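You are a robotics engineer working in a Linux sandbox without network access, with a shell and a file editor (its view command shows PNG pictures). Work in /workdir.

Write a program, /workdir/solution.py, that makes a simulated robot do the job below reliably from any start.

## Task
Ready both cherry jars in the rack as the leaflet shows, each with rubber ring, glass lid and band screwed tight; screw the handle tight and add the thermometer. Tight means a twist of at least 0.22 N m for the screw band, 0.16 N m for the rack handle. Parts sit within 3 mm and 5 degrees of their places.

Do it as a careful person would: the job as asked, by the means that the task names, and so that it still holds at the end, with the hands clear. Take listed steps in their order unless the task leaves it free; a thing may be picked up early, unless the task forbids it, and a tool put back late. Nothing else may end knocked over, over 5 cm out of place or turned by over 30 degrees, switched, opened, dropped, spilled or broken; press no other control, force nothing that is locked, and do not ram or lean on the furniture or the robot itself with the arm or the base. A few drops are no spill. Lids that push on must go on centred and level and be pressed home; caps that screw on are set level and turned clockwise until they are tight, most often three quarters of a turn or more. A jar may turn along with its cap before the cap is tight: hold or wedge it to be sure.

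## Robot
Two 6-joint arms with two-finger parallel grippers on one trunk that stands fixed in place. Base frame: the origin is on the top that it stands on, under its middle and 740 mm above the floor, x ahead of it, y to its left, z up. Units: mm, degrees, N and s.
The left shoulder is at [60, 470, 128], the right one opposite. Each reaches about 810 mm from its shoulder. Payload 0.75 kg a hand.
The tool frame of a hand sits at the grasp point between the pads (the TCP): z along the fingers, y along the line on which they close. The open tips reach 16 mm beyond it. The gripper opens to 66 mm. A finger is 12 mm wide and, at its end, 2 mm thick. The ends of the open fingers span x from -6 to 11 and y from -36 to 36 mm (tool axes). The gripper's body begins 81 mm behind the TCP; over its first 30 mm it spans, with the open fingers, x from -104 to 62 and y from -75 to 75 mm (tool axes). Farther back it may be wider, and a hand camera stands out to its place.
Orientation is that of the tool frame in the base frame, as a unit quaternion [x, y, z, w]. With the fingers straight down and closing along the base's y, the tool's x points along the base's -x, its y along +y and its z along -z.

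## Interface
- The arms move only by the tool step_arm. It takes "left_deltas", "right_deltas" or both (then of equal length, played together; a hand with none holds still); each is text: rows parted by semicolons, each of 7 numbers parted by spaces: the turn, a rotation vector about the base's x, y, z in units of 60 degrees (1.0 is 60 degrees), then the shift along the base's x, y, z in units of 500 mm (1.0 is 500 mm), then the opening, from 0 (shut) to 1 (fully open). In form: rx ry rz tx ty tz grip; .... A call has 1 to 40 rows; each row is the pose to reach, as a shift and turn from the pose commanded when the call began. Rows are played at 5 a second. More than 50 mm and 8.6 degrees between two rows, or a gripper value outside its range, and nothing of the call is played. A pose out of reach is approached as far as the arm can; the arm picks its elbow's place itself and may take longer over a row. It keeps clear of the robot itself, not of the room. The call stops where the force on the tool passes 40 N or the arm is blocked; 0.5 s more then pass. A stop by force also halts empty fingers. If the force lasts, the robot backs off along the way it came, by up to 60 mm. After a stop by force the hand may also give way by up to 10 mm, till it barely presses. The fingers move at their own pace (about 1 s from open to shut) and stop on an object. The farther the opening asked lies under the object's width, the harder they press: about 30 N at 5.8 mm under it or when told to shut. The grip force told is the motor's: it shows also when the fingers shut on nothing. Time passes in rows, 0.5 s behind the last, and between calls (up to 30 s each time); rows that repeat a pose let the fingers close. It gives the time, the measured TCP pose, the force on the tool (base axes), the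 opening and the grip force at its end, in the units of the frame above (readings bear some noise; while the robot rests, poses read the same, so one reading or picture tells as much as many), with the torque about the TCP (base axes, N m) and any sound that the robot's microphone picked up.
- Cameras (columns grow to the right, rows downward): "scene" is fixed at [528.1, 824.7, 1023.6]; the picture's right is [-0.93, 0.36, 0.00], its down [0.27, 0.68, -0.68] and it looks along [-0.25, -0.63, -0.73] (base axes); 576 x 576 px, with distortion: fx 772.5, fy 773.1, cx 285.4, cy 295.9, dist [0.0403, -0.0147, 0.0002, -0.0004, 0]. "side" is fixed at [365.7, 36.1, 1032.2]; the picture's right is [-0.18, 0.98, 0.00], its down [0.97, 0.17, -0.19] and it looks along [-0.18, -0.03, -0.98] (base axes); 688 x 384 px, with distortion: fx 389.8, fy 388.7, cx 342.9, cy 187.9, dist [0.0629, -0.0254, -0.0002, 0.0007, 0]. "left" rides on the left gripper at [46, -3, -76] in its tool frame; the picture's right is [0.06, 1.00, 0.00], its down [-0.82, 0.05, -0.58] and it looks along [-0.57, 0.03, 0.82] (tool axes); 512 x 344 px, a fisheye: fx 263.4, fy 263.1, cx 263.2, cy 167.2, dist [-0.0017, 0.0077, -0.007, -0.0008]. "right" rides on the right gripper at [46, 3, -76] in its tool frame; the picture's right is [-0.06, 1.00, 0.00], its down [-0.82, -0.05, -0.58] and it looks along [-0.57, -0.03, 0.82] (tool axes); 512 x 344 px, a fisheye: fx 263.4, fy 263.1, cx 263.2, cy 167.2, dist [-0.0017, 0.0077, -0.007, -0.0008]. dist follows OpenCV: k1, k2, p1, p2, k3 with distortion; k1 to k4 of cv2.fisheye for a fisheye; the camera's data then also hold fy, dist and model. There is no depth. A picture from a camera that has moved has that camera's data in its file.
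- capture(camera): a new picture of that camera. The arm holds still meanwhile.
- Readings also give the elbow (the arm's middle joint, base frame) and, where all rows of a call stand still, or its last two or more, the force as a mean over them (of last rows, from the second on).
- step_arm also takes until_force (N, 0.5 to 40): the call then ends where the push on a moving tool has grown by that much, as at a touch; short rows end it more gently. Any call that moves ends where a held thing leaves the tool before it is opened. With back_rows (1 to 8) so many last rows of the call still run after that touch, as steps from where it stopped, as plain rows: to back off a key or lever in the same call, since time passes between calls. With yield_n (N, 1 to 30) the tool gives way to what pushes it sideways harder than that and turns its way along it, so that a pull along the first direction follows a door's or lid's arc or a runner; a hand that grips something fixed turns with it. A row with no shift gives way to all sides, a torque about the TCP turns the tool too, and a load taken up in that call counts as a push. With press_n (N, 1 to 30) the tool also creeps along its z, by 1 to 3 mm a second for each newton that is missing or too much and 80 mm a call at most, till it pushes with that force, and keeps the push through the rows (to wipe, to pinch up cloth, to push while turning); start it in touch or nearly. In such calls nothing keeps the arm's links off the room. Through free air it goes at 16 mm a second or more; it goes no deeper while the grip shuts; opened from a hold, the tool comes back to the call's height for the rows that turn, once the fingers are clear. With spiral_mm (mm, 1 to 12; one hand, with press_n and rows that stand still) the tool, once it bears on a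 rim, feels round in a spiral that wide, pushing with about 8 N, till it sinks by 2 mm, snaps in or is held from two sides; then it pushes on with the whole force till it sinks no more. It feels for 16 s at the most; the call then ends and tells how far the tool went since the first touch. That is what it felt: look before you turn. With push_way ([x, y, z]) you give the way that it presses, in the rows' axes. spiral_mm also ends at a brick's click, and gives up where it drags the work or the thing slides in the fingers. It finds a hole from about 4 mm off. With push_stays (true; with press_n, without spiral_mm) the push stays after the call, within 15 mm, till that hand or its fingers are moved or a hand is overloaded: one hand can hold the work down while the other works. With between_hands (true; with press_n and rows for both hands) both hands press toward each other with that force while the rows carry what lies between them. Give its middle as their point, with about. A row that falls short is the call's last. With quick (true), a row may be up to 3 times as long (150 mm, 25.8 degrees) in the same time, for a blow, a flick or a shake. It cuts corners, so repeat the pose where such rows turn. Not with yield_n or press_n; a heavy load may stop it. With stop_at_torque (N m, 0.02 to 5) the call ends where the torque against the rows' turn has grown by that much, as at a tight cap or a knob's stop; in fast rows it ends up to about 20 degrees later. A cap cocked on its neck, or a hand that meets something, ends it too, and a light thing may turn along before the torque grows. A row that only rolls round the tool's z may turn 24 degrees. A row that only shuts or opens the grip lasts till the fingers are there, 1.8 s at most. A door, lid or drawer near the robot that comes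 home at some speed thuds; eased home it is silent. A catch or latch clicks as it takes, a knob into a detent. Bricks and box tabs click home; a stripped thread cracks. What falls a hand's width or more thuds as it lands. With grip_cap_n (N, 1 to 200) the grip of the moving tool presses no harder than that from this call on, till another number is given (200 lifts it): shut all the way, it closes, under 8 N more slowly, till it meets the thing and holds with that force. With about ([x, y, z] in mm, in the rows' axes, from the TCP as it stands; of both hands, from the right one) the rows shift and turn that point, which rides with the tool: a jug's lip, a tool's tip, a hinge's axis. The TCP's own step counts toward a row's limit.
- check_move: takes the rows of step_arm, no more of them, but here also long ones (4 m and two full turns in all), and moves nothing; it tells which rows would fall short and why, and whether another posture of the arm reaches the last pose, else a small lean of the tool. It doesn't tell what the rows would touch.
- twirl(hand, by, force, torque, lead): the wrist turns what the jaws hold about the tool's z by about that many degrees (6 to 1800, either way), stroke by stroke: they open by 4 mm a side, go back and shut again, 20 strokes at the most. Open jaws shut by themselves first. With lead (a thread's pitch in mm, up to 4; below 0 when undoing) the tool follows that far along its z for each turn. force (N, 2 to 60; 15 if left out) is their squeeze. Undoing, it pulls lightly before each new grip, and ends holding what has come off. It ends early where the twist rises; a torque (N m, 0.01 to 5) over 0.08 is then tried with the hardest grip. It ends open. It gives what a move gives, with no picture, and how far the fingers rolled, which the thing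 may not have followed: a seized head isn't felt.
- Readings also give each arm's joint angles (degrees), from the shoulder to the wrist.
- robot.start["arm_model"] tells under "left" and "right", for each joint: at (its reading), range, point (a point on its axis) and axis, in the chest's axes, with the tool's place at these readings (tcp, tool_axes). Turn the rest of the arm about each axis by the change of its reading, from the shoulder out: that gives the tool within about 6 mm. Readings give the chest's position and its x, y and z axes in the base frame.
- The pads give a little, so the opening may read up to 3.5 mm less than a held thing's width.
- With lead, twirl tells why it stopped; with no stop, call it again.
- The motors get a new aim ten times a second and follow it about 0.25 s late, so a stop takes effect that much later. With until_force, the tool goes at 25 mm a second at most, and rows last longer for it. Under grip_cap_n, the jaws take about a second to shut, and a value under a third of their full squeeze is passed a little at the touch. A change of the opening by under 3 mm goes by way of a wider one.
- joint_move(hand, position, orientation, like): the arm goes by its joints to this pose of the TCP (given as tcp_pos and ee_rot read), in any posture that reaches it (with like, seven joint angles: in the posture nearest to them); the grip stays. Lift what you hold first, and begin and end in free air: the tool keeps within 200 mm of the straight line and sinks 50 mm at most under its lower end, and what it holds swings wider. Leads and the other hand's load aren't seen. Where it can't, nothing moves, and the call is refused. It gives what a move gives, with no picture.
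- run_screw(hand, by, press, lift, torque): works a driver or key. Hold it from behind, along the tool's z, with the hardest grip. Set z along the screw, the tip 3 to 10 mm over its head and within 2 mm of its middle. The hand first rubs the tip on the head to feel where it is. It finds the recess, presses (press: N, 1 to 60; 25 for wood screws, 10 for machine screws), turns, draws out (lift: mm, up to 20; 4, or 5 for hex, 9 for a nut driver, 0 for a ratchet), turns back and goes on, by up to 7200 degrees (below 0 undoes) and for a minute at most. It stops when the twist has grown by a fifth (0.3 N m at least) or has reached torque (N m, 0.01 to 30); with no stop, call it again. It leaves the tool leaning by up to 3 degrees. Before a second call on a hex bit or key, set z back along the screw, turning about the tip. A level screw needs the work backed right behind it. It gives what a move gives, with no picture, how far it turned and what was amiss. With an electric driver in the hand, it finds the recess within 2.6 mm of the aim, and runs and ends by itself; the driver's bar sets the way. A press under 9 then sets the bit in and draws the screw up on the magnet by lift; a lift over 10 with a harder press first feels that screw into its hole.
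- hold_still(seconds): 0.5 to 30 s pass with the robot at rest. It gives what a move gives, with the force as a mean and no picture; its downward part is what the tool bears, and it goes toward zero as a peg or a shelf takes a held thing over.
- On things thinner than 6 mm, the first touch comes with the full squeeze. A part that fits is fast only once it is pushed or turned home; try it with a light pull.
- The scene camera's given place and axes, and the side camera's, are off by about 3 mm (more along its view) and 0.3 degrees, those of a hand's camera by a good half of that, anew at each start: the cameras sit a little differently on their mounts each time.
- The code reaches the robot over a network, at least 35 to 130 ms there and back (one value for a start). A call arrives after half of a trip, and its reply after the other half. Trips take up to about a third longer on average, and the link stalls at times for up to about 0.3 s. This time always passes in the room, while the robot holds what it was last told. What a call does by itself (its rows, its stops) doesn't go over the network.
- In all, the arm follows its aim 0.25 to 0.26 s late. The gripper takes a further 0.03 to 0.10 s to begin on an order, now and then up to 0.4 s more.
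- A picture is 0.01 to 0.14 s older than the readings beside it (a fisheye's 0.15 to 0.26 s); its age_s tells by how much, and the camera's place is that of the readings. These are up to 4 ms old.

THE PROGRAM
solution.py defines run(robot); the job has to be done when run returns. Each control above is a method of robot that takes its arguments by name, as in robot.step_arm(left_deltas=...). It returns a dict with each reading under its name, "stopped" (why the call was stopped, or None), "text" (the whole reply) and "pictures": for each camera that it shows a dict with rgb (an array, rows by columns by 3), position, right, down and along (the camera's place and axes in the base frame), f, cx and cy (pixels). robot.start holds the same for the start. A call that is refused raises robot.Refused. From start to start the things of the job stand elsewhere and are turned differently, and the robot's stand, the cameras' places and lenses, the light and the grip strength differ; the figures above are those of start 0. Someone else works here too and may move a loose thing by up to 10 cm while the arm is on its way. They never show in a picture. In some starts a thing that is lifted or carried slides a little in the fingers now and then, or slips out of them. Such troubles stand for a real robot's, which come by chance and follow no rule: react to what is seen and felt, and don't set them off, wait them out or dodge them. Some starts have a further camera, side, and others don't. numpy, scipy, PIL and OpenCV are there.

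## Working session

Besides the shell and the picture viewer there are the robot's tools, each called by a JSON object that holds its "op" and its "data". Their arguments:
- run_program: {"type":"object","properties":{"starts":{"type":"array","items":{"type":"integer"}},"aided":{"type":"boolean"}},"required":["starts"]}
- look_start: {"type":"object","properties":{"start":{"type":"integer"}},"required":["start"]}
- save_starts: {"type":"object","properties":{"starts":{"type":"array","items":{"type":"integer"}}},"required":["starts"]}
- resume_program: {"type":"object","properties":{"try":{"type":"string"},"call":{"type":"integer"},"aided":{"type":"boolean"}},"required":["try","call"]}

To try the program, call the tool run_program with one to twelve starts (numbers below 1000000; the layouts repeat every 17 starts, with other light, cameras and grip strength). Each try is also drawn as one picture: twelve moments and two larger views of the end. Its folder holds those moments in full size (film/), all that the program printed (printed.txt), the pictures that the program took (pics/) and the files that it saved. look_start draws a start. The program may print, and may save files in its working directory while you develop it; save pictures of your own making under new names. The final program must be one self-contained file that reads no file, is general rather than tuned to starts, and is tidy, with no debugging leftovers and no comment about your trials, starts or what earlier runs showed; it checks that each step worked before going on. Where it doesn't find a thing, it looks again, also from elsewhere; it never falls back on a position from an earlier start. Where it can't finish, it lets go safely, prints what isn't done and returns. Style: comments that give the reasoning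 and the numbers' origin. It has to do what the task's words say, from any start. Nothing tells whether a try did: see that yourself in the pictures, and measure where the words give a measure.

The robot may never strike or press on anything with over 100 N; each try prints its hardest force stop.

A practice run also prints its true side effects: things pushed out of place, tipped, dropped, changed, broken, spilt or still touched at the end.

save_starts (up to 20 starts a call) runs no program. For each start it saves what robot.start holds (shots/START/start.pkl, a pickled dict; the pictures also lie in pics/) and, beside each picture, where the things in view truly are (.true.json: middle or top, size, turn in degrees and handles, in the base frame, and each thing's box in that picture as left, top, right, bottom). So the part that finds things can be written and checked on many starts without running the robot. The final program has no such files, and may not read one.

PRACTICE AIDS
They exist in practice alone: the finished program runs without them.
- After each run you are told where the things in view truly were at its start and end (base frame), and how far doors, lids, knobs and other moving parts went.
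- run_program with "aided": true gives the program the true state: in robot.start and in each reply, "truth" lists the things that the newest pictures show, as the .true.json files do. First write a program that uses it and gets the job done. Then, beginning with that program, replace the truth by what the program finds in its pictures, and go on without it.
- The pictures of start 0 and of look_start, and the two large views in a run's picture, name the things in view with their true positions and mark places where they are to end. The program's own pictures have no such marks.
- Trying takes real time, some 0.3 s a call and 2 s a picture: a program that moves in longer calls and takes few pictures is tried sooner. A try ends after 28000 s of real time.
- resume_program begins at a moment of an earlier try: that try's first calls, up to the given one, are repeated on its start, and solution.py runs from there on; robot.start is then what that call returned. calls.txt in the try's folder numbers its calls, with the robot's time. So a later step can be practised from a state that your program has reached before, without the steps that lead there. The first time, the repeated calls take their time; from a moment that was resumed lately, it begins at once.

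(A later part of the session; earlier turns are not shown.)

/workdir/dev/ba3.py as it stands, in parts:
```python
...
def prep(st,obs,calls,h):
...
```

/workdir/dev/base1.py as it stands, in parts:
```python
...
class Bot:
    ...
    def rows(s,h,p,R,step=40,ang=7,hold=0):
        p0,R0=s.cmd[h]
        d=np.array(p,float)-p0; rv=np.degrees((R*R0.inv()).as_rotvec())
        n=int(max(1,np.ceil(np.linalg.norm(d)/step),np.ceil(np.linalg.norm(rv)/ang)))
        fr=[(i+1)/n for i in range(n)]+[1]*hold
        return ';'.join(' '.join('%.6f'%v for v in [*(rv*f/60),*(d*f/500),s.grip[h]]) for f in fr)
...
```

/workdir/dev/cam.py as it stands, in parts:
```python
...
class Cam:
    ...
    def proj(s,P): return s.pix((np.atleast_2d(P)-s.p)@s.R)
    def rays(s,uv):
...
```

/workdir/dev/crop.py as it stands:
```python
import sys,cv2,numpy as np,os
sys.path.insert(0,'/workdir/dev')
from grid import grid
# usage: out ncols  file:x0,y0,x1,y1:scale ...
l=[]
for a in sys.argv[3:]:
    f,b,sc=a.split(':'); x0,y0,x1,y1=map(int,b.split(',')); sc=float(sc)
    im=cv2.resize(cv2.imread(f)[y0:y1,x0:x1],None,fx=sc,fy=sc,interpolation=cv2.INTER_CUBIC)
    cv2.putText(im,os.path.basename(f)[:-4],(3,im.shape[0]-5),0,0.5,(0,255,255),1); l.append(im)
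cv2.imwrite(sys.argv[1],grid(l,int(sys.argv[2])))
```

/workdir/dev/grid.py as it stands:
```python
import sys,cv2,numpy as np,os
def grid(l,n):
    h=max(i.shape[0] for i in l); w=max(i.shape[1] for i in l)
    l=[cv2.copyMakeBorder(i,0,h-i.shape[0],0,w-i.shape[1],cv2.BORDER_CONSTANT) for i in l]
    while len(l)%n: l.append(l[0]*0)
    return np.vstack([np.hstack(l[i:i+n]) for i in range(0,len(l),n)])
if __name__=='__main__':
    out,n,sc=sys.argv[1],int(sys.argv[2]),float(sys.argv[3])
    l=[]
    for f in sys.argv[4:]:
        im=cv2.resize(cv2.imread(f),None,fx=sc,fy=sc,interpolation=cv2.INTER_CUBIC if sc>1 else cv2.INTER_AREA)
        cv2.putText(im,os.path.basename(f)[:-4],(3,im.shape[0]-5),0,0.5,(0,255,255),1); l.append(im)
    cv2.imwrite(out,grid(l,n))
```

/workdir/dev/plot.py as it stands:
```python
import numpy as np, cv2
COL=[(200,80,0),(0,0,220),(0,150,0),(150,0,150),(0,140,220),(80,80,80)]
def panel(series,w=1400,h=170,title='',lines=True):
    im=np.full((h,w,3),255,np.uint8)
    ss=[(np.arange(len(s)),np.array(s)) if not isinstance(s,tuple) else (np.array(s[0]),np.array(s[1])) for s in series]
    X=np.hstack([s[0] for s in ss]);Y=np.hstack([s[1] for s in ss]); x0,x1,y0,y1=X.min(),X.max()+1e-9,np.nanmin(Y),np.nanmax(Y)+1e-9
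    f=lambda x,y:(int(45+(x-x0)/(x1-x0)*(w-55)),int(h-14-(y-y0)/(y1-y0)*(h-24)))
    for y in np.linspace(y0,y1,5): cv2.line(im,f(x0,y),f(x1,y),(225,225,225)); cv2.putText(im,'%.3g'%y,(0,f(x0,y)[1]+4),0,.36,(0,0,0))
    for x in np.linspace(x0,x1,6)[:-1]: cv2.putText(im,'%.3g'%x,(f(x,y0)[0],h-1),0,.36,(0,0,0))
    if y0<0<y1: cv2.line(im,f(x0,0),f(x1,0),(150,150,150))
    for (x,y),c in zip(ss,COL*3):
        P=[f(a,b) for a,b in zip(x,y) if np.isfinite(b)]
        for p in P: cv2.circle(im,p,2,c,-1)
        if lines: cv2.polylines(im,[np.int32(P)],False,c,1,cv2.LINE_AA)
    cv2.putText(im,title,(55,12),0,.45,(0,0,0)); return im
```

```bash
cd /workdir; cat > dev/ba4.py <<'EOF'
import sys; sys.path.insert(0,'dev')
from ba3 import *
from plot import panel
ims=[]
for run in ['004_start2','004_start3','004_start9']:
    st,obs,calls=pickle.load(open(f'dev/fit_{run}.pkl','rb'))
    for h in ('left','right'):
        K,O=prep(st,obs,calls,h)
        for o in O:
            C=np.linalg.inv(o['H'])+np.diag([.2]*3+[.3]*3)**2; o['W']=np.linalg.cholesky(np.linalg.inv(C)).T
        for mode in (0,1,2,3):
            def pose(x,o):
                dq=np.radians(x[:6]+x[6:12]*o['tau']+x[12:18]*np.tanh(o['tau']/.03)+x[24:30]*(o['q']-O[0]['q'])); p,R,_,_=K.fk(o['q']+dq); p0,R0=o['fk'][:2]
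                Rm=R0.T@o['c'].R; return p+R@(np.array([46.48,-2.77 if h=='left' else 2.77,-76.15])+x[18:21]),R@Rm@Rot.from_rotvec(np.radians(x[21:24])).as_matrix()
            pri=np.r_[np.full(6,5),np.full(6,2 if mode>0 else 1e-4),np.full(6,1 if mode>1 else 1e-4),2,2,2,.3,.3,.3,np.full(6,2 if mode>2 else 1e-4)]
            def res(x,full=False):
                r=[]
                for o in O:
                    p,R=pose(x,o); e=np.r_[p-o['p'],Rot.from_matrix(R@o['R'].T).as_rotvec()*300]; r.append(e if full else o['W']@e)
                if full: return np.array(r)
                return np.r_[np.hstack(r),x/pri]
            r=least_squares(res,np.zeros(30),loss='soft_l1',x_scale=pri,max_nfev=25); x=r.x; E=res(x,True)
            print(run,h,mode,len(O),'cost',round(r.cost),'med',np.median(abs(E),0)*[1,1,1,.19,.19,.19],'off',x[:6],*(['comp',x[6:12]] if mode>0 else []),*(['bl',x[12:18]] if mode>1 else []),*(['sc',x[24:30]] if mode>2 else []),'mount',x[18:24])
EOF
python3 dev/ba4.py | sed 's/  */ /g'
```

```text
004_start2 left 0 40 cost 103 med [0.36 0.18 0.29 0.04 0.08 0.03] off [-0.24 -0.23 0.08 1.56 -0.63 1.09] mount [ 2.23 -0.47 -1.29 -0.15 0.01 0.02]
004_start2 left 1 40 cost 94 med [0.3 0.2 0.25 0.04 0.08 0.03] off [-0.23 -0.45 0.47 1.55 -0.67 1.1 ] comp [-0. 0.02 -0.09 0.26 -0.22 -1.67] mount [ 2.01 -0.4 -1.19 -0.12 0. 0.01]
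004_start2 left 2 40 cost 93 med [0.31 0.22 0.26 0.04 0.07 0.02] off [-0.23 -0.43 0.46 1.54 -0.68 1.1 ] comp [ 0. 0.02 -0.09 0.34 -0.13 -0.03] bl [ 0. -0.02 0.02 -0.01 -0.01 -0.14] mount [ 2.02 -0.4 -1.27 -0.12 0. 0.01]
004_start2 left 3 40 cost 89 med [0.28 0.24 0.27 0.04 0.07 0.02] off [-0.2 0.08 -0.18 1.55 -0.66 1.12] comp [ 0. -0.08 0.1 0.17 -0.17 -0.03] bl [ 0. 0. -0.01 -0.01 0. -0.15] sc [0.22 0.51 0.05 0.02 0.11 0.02] mount [ 1.93 -0.42 -0.89 -0.12 0.01 0.01]
004_start2 right 0 36 cost 491 med [0.7 0.38 0.5 0.06 0.08 0.03] off [-0.71 -0.47 0.6 2.91 -0.87 -2.61] mount [ 0.1 -0.18 -0.69 -0.07 -0.02 -0.03]
004_start2 right 1 36 cost 472 med [0.59 0.37 0.32 0.08 0.1 0.03] off [-0.7 -0.62 3.19 2.9 -0.76 -2.6 ] comp [-0. 0.01 -0.79 0.7 0.49 0.35] mount [-0.15 -0.33 -0.01 -0.08 -0.03 -0.02]
004_start2 right 2 36 cost 471 med [0.63 0.36 0.32 0.07 0.11 0.03] off [-0.7 -0.62 3. 2.9 -0.76 -2.61] comp [ 0. 0.02 -0.76 0.42 0.24 0.01] bl [ 0. -0.02 0.1 0.03 0.03 0.05] mount [-0.16 -0.3 0.05 -0.07 -0.03 -0.03]
004_start2 right 3 36 cost 455 med [0.53 0.24 0.25 0.07 0.1 0.03] off [-0.61 0.15 1.56 3.04 -0.5 -2.6 ] comp [ 0. -0.18 -0.4 -0.56 0.39 -0.01] bl [ 0. 0.01 0.06 0.01 0.03 -0.06] sc [ 0.51 0.84 -0.27 -0.66 -0.15 0.03] mount [-0.39 -0.42 1.69 -0.04 -0.04 -0.02]
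004_start3 left 0 26 cost 180 med [0.48 0.63 0.42 0.15 0.19 0.04] off [ 0.24 -0.66 0.67 1.1 -1.71 -1.17] mount [-3.7 0.25 5.51 -0.15 0.08 0.05]
004_start3 left 1 26 cost 170 med [0.62 0.61 0.38 0.14 0.17 0.04] off [ 0.24 -0.67 3.14 1.08 -1.7 -1.17] comp [-0. -0.01 -0.74 0.66 0.29 -0.68] mount [-3.9 0.32 5.87 -0.11 0.06 0.04]
004_start3 left 2 26 cost 170 med [0.6 0.63 0.37 0.13 0.17 0.04] off [ 0.24 -0.63 3. 1.08 -1.71 -1.17] comp [-0. -0.01 -0.73 0.81 -0.09 -0.02] bl [ 0. -0.03 0.1 -0.02 0.03 -0.09] mount [-3.88 0.32 5.78 -0.11 0.06 0.04]
004_start3 left 3 26 cost 166 med [0.59 0.59 0.3 0.12 0.18 0.04] off [ 0.25 0.05 1.45 1.22 -1.65 -1.17] comp [ 0. -0.12 -0.27 -0.44 -0.51 -0.01] bl [ 0. 0. 0.06 -0.02 0.02 -0.04] sc [ 0.13 0.4 -0.16 -0.94 -0.3 0.03] mount [-3.75 0.28 6.17 -0.07 0.06 0.05]
004_start3 right 0 29 cost 608 med [0.55 0.24 0.37 0.05 0.11 0.03] off [ 1.11 1.06 -0.88 -3.48 0.74 1.76] mount [ 0.35 -0.28 -1.33 0.01 -0.05 -0.03]
004_start3 right 1 29 cost 585 med [0.51 0.3 0.37 0.06 0.1 0.02] off [ 1.11 1.73 -0.98 -3.51 0.53 1.78] comp [-0. -0.1 0.08 -0.81 -0.37 -1.1 ] mount [ 0.61 -0.35 -2.69 -0. -0.02 -0. ]
004_start3 right 2 29 cost 584 med [0.52 0.32 0.38 0.06 0.1 0.03] off [ 1.11 1.68 -1.03 -3.51 0.5 1.78] comp [-0. -0.1 0.11 -0.85 -0.65 -0.02] bl [-0. 0.06 -0.04 0. 0.02 -0.15] mount [ 0.63 -0.34 -2.88 -0.01 -0.02 0. ]
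004_start3 right 3 29 cost 572 med [0.53 0.23 0.24 0.05 0.1 0.03] off [ 1.12 5.09 -4.12 -3.53 0.7 1.79] comp [ 0. -0.88 1.06 -0.96 -2.96 0. ] bl [ 0. 0.14 -0.13 0.01 0.06 -0.01] sc [-0.08 3.72 0.22 -0.16 -0.53 0.04] mount [ 0.61 -0.31 -2.25 0.01 0.01 0.01]
004_start9 left 0 41 cost 198 med [0.44 0.32 0.47 0.04 0.05 0.03] off [ 0.78 1.8 -1.39 -4.74 1.78 -2.42] mount [-4.44 0.74 -3.57 -0.07 0.1 0.06]
004_start9 left 1 41 cost 144 med [0.36 0.33 0.22 0.06 0.1 0.02] off [ 0.78 2.82 -1.53 -4.73 1.6 -2.41] comp [-0. -0.15 0.08 -2.12 -0.9 -0.01] mount [-4.15 0.82 -4.53 -0.02 0.1 0.06]
004_start9 left 2 41 cost 144 med [0.36 0.33 0.22 0.06 0.11 0.02] off [ 0.78 2.71 -1.54 -4.74 1.6 -2.41] comp [-0. -0.15 0.09 -1.75 -0.69 -0.01] bl [-0. 0.1 -0.06 -0.03 -0.01 0.01] mount [-4.14 0.82 -4.52 -0.02 0.1 0.06]
004_start9 left 3 41 cost 109 med [0.3 0.27 0.21 0.04 0.08 0.04] off [ 0.65 3.8 -3.53 -4.79 1.6 -2.39] comp [ 0. -0.32 0.72 -0.82 -1.42 0.03] bl [ 0. 0.12 -0.12 0.06 -0.03 0.3 ] sc [-1.17 1.26 0.52 0.55 0.25 0.01] mount [-3.83 0.77 -5.35 -0.09 0.14 0.09]
004_start9 right 0 23 cost 171 med [0.41 0.56 0.42 0.17 0.08 0.03] off [ 2.43 0.79 -0.95 -5.24 -0.91 0.41] mount [ 0.56 -0.66 1.08 -0.09 0.01 0.03]
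004_start9 right 1 23 cost 163 med [0.38 0.55 0.62 0.13 0.08 0.04] off [ 2.44 1.1 -0.15 -5.27 -0.99 0.43] comp [ 0. -0.05 -0.22 -0.42 0.19 0.52] mount [ 0.65 -0.69 0.62 -0.1 0.03 0.04]
004_start9 right 2 23 cost 163 med [0.39 0.53 0.63 0.13 0.08 0.04] off [ 2.44 1.06 -0.12 -5.27 -0.98 0.42] comp [ 0. -0.05 -0.24 -0.3 0.37 0.01] bl [-0. 0.04 -0. -0.01 -0.02 0.07] mount [ 0.64 -0.7 0.68 -0.1 0.03 0.04]
004_start9 right 3 23 cost 163 med [0.41 0.54 0.55 0.14 0.08 0.04] off [ 2.41 1.04 -0.3 -5.31 -1.03 0.42] comp [-0. -0.03 -0.17 0.01 0.2 0.02] bl [-0. 0.04 -0.01 -0. -0.01 0.1 ] sc [-0.15 -0.11 -0.08 0.19 -0.07 -0. ] mount [ 0.69 -0.67 0.25 -0.12 0.03 0.04]
```

```bash
cd /workdir; cat > dev/t6.py <<'EOF'
import sys; sys.path.insert(0,'dev')
from ba3 import *
from plot import panel
ims=[]
for run,h in [('004_start2','right'),('004_start9','left')]:
    L=pickle.load(open(f'dev/obs_{run}.pkl','rb'))
    K=Kin(L[0]['arm_model'][h]); rows=[]
    for n,k,o in L[2]:
        if n=='step_arm' and h+'_deltas' in k:
            q=np.radians(np.array(o[h+'_joint angles'])[IDX]); qr=K.ik(np.array(o[h+'_tcp_pos']),Rot.from_quat(o[h+'_ee_rot']).as_matrix(),q)
            qc=K.ik(o['cmd'][h][0],Rot.from_quat(o['cmd'][h][1]).as_matrix(),q)
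            tau=K.jac(q).T@np.r_[np.array(o[h+'_contact_force'])/1000,o[h+'_wrist_torque']]
            rows.append(np.r_[np.degrees(qc),np.degrees(qr),tau])
    r=np.array(rows); f=r[-66:-2]
    ims.append(np.hstack([np.vstack([panel([f[:,j]-f[0,j],f[:,6+j]-f[0,j],-f[:,12+j]*(1 if j<3 else 3)],w=900,h=200,title=f'{h} j{j} cmd, read, -tau') for j in (0,1,2,4)])]))
cv2.imwrite('v/a.png',np.hstack(ims))
EOF
python3 dev/t6.py
```

```text
(no output)
```

View /workdir/v/a.png

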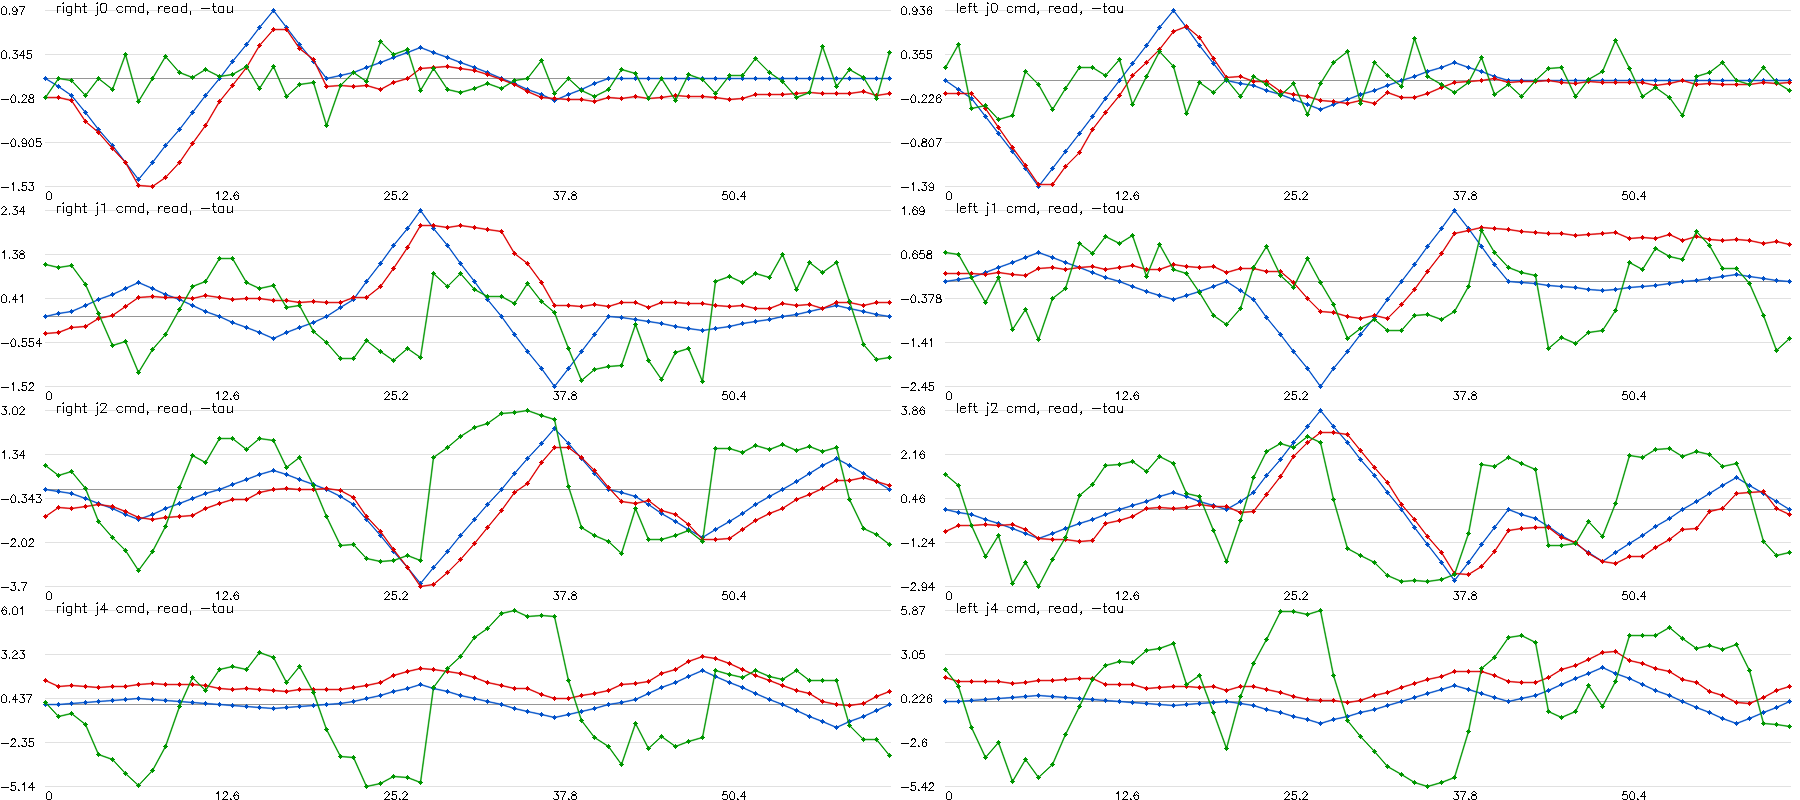

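```bash
cd /workdir; cat > dev/lay.py <<'EOF'
import json,numpy as np
def layout(s):
    T={}
    for c in ['scene','side','left','right']:
        for t in json.load(open(f'/workdir/shots/{s}/pics/000_{c}.true.json'))['things']: T[(t['name'],tuple(t['centre']))]=t
    return list(T.values())
if __name__=='__main__':
  for s in range(17):
    T=layout(s); r=[t for t in T if t['name']=='boiler rack'][0]; u=np.array([np.cos(np.radians(r['yaw'])),np.sin(np.radians(r['yaw']))])
    if u[1]<0: u=-u
    cl,cr=r['centre'][:2]+66*u,r['centre'][:2]-66*u; SL,SR=np.array([60,470]),np.array([60,-470]); d=lambda p,S:np.linalg.norm(np.array(p[:2])-S)
    def lean(D,z):
        for a in range(0,50):
            if np.hypot(D-200*np.sin(np.radians(a)),z+200*np.cos(np.radians(a))-128)<596: return a
    o=lambda n:[(int(d(t['centre'],SL)),int(d(t['centre'],SR))) for t in T if t['name'].endswith(n)]
    print(s,'Lcup: L %d R %d (lean %s) | Rcup: L %d (lean %s) R %d | mid L %d R %d'%(d(cl,SL),d(cl,SR),lean(d(cl,SR),150),d(cr,SL),lean(d(cr,SL),150),d(cr,SR),d(r['centre'],SL),d(r['centre'],SR)),'jars',o('cherries'),'bands',o('band'),'hd',o('handle'))
EOF
python3 dev/lay.py
```

```text
0 Lcup: L 382 R 577 (lean 7) | Rcup: L 504 (lean 0) R 445 | mid L 442 R 511 jars [(616, 334), (749, 215)] bands [(302, 697), (198, 760)] hd [(237, 703)]
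1 Lcup: L 445 R 555 (lean 1) | Rcup: L 534 (lean 0) R 428 | mid L 487 R 491 jars [(644, 296), (767, 214)] bands [(316, 657), (200, 758)] hd [(362, 581)]
2 Lcup: L 440 R 532 (lean 0) | Rcup: L 568 (lean 5) R 406 | mid L 504 R 469 jars [(683, 258), (780, 207)] bands [(307, 656), (322, 698)] hd [(237, 704)]
3 Lcup: L 448 R 525 (lean 0) | Rcup: L 574 (lean 7) R 397 | mid L 511 R 460 jars [(680, 260), (684, 275)] bands [(329, 646), (202, 800)] hd [(338, 602)]
4 Lcup: L 452 R 546 (lean 0) | Rcup: L 564 (lean 4) R 415 | mid L 507 R 480 jars [(687, 275), (646, 295)] bands [(307, 653), (221, 744)] hd [(338, 608)]
5 Lcup: L 409 R 544 (lean 0) | Rcup: L 541 (lean 0) R 428 | mid L 475 R 485 jars [(300, 673), (248, 797)] bands [(657, 290), (742, 204)] hd [(708, 307)]
6 Lcup: L 405 R 550 (lean 0) | Rcup: L 529 (lean 0) R 418 | mid L 467 R 484 jars [(646, 301), (809, 152)] bands [(305, 668), (268, 771)] hd [(262, 680)]
7 Lcup: L 481 R 478 (lean 0) | Rcup: L 608 (lean 16) R 347 | mid L 544 R 413 jars [(672, 271), (731, 222)] bands [(382, 588), (280, 675)] hd [(287, 653)]
8 Lcup: L 412 R 558 (lean 2) | Rcup: L 536 (lean 0) R 427 | mid L 473 R 493 jars [(647, 293), (744, 236)] bands [(297, 667), (256, 773)] hd [(284, 657)]
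9 Lcup: L 426 R 535 (lean 0) | Rcup: L 558 (lean 2) R 412 | mid L 492 R 473 jars [(340, 674), (257, 696)] bands [(680, 302), (760, 223)] hd [(686, 361)]
10 Lcup: L 453 R 500 (lean 0) | Rcup: L 584 (lean 9) R 383 | mid L 519 R 440 jars [(378, 631), (266, 714)] bands [(686, 269), (771, 186)] hd [(729, 306)]
11 Lcup: L 375 R 592 (lean 11) | Rcup: L 502 (lean 0) R 463 | mid L 438 R 527 jars [(610, 330), (723, 230)] bands [(257, 705), (157, 784)] hd [(334, 613)]
12 Lcup: L 415 R 538 (lean 0) | Rcup: L 544 (lean 0) R 432 | mid L 479 R 483 jars [(319, 669), (234, 781)] bands [(649, 295), (773, 175)] hd [(683, 308)]
13 Lcup: L 333 R 660 (lean 30) | Rcup: L 436 (lean 0) R 528 | mid L 382 R 594 jars [(537, 414), (656, 316)] bands [(213, 762), (163, 857)] hd [(281, 659)]
14 Lcup: L 441 R 569 (lean 5) | Rcup: L 528 (lean 0) R 440 | mid L 482 R 505 jars [(668, 276), (779, 164)] bands [(300, 659), (217, 742)] hd [(326, 614)]
15 Lcup: L 481 R 505 (lean 0) | Rcup: L 579 (lean 8) R 377 | mid L 528 R 441 jars [(702, 247), (721, 232)] bands [(356, 614), (238, 707)] hd [(286, 657)]
16 Lcup: L 366 R 585 (lean 9) | Rcup: L 497 (lean 0) R 456 | mid L 431 R 520 jars [(597, 343), (738, 202)] bands [(275, 683), (149, 792)] hd [(296, 653)]
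```

```bash
cd /workdir; python3 - <<'EOF'
import cv2,numpy as np
im=cv2.imread('runs/004_start2/pics/'+sorted(f for f in __import__('os').listdir('runs/004_start2/pics') if f.endswith('left.png'))[5])
im=(255*(im/255.)**.55).astype(np.uint8)
big=cv2.resize(im,None,fx=3,fy=3,interpolation=cv2.INTER_CUBIC)
for x in range(0,512,50): cv2.putText(big,str(x),(x*3,12),0,.45,(0,0,255)); cv2.line(big,(x*3+1,14),(x*3+1,22),(0,0,255))
for y in range(0,344,50): cv2.putText(big,str(y),(770,y*3+5),0,.45,(0,0,255))
cv2.imwrite('v/a.png',big)
EOF
```

```text
(no output)
```

View /workdir/v/a.png

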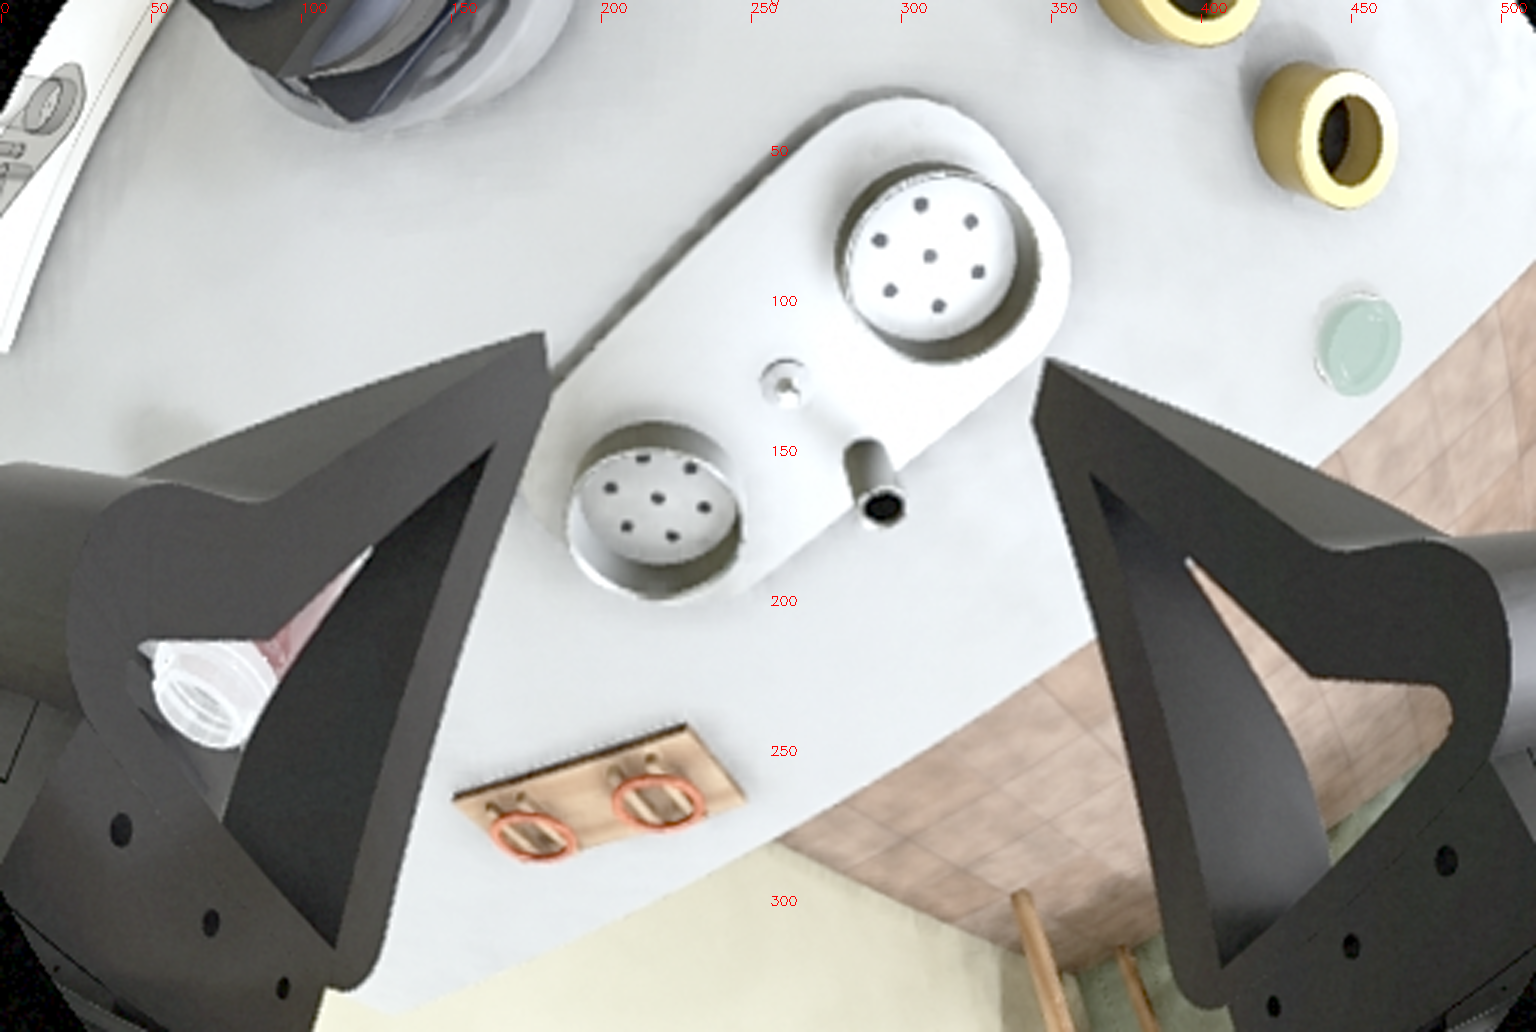

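```bash
cd /workdir; cat > dev/fing.py <<'EOF'
import sys; sys.path.insert(0,'dev')
from cam import *; from kin import *
from scipy.ndimage import map_coordinates
from scipy.optimize import least_squares
np.set_printoptions(precision=2,suppress=True,linewidth=200)
D=[]
for s in range(17):
    d=pickle.load(open(f'shots/{s}/start.pkl','rb'))
    for h in('left','right'):
        c=Cam(d['pictures'][h]); K=Kin(d['arm_model'][h]); c.R=K.R0.T@c.R; c.p=np.array([46.48,-2.77 if h=='left' else 2.77,-76.15]); c.g=cv2.GaussianBlur(c.rgb.mean(2),(0,0),.7); D.append((s,h,c))
# params: tip corners xa (near camera), xb, ztip; base of inner edge x at z=-30; knee x,y,z ; outer start x
def segs(g,sg):
    xa,xb,zt,xi,kx,ky,kz,ox=g
    return [((xb,33*sg,zt),(xi,33*sg,-30),.1,.95,24),((xa,33*sg,zt),(xb,33*sg,zt),.25,.75,5),((ox,35*sg,zt),(kx,ky*sg,kz),.1,.8,20)]
def pts(g):
    P=[];T=[]
    for sg in(-1,1):
        for a,b,t0,t1,n in segs(g,sg):
            a=np.array(a);b=np.array(b); P.append(a+(b-a)*np.linspace(t0,t1,n)[:,None]); T.append(np.tile((b-a)/np.linalg.norm(b-a),(n,1)))
    return np.vstack(P),np.vstack(T)
c=D[4][2]
for uv,y in [((181,110),-33),((183,132),-33),((135,280),-33),((349,119),33),((344,140),33),((382,280),33)]:
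    d=c.rays(uv)[0]@c.R.T; print(c.p+d*(y-c.p[1])/d[1])
g=np.array([8.,-3,16,-25,12,62,-20,8]); off=np.zeros((34,3))
for w in (12,9,6,3,2,2):
    O=[]
    P,T=pts(g)
    for i,(s,h,c) in enumerate(D):
        uv=c.proj(P-off[i]); t=c.proj(P-off[i]+T*.1)-uv; n=np.c_[t[:,1],-t[:,0]]; n/=np.linalg.norm(n,axis=1)[:,None]
        ss=np.arange(-w-.5,w+.6,.5); Q=uv[:,None]+ss[None,:,None]*n[:,None]; pr=map_coordinates(c.g,[Q[...,1],Q[...,0]],order=1); G=abs(pr[:,2:]-pr[:,:-2])
        k=np.clip(G.argmax(1),1,G.shape[1]-2); j=np.arange(len(k)); g0,g1,g2=G[j,k-1],G[j,k],G[j,k+1]
        O.append((uv+n*(ss[1:-1][k]+.25*(g0-g2)/np.minimum(g0-2*g1+g2,-1e-6))[:,None],n,(g1>8)&(g1>=g0)&(g1>=g2)))
    def res(x):
        P,_=pts(x[:8]); o=x[8:].reshape(-1,3)
        return np.hstack([((c.proj(P-o[i])-O[i][0])*O[i][1]).sum(1)[O[i][2]]/.3 for i,(s,h,c) in enumerate(D)]+[x[8:]/2.,[(x[2]-16)/(.01 if len(sys.argv)>1 else 5)]])
    r=least_squares(res,np.r_[g,off.ravel()],loss='soft_l1',max_nfev=15); g=r.x[:8]; off=r.x[8:].reshape(-1,3)
    print(w,g,np.median(abs(r.fun))*.3)
print(off.mean(0),off.std(0))
for i in (4,5,6,7,18,19): print(D[i][:2],off[i])
print(np.corrcoef(off.T))
EOF
python3 dev/fing.py
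```

```text
[  6.04 -33.    18.13]
[ -3.81 -33.    17.97]
[-13.77 -33.   -44.78]
[ 7.6  33.   14.54]
[-1.94 33.   14.66]
[-12.36  33.   -43.08]
12 [  8.01   4.36  15.86 -18.49  12.52  62.07 -19.93   8.41] 0.552253285636902
9 [  8.31  -3.29  15.86  -6.79  13.99  58.64 -22.05   8.29] 0.2226651851479071
6 [ 21.95  -1.27  15.52  -8.77  17.92  53.32 -29.11   8.76] 0.17304381252521495
3 [ 50.34  -1.14  15.36  -8.94  16.91  51.16 -23.98   8.78] 0.17714700640681566
2 [ 87.26  -1.27  14.65  -8.93  15.93  50.6  -20.44   9.  ] 0.16412964828640508
2 [115.58  -1.22  14.92  -8.94  17.07  52.97 -25.97   8.91] 0.1655283583581197
[-0.14 -0.07  0.  ] [1.46 1.09 1.57]
(2, 'left') [ 2.19 -0.45 -1.27]
(2, 'right') [ 0.08 -1.17 -0.83]
(3, 'left') [-3.44  0.84  3.69]
(3, 'right') [ 1.2  -1.07 -0.49]
(9, 'left') [-3.74  0.78  1.02]
(9, 'right') [ 0.74 -1.24  1.52]
[[ 1.   -0.1  -0.71]
 [-0.1   1.    0.05]
 [-0.71  0.05  1.  ]]
```

```bash
cd /workdir; cat > dev/t7.py <<'EOF'
import sys; sys.path.insert(0,'dev')
from cam import *
np.set_printoptions(precision=1,suppress=True,linewidth=200)
# blue pole pixels -> ray crossing with the plane y=0
for s in (1,2,3,5,9,12,14):
    d=pickle.load(open(f'shots/{s}/start.pkl','rb')); c=Cam(d['pictures']['scene']); f=cv2.GaussianBlur(c.rgb.astype(np.float32),(0,0),1)
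    m=((f[...,2]-f[...,0])/(f.sum(2)+30)>.075)&(f[...,2]>f[...,1]+4)&(f.sum(2)<420)
    n,lab,st,_=cv2.connectedComponentsWithStats(m.astype(np.uint8)); m=lab==1+st[1:,4].argmax()
    v,u=np.nonzero(m); r=c.rays(np.c_[u,v])@c.R.T; P=c.p+r*(-c.p[1]/r[:,1])[:,None]
    print(s,[(z,np.percentile(P[abs(P[:,2]-z)<6,0],[3,97]).round().tolist()) for z in (130,200,300,400,500) if (abs(P[:,2]-z)<6).sum()>10])
EOF
python3 dev/t7.py; python3 dev/crop.py v/a.png 2 shots/14/pics/000_scene.png:120,20,400,300:3 shots/11/pics/000_scene.png:110,0,390,280:3 shots/12/pics/000_scene.png:260,20,540,380:2.4 shots/5/pics/000_scene.png:180,0,540,380:2.3
```

```text
1 [(130, [-41.0, -4.0]), (200, [-64.0, -29.0]), (300, [-95.0, -61.0]), (400, [-134.0, -94.0])]
2 []
3 [(400, [-125.0, -73.0]), (500, [-159.0, -106.0])]
5 [(300, [-87.0, -83.0]), (400, [-121.0, -115.0]), (500, [-154.0, -148.0])]
9 [(130, [-26.0, -8.0]), (200, [-51.0, -31.0]), (300, [-85.0, -64.0]), (400, [-120.0, -97.0]), (500, [-153.0, -130.0])]
12 [(130, [-14.0, 17.0]), (200, [-38.0, -9.0]), (300, [-72.0, -43.0]), (400, [-107.0, -77.0]), (500, [-139.0, -110.0])]
14 [(130, [-21.0, 3.0])]
```

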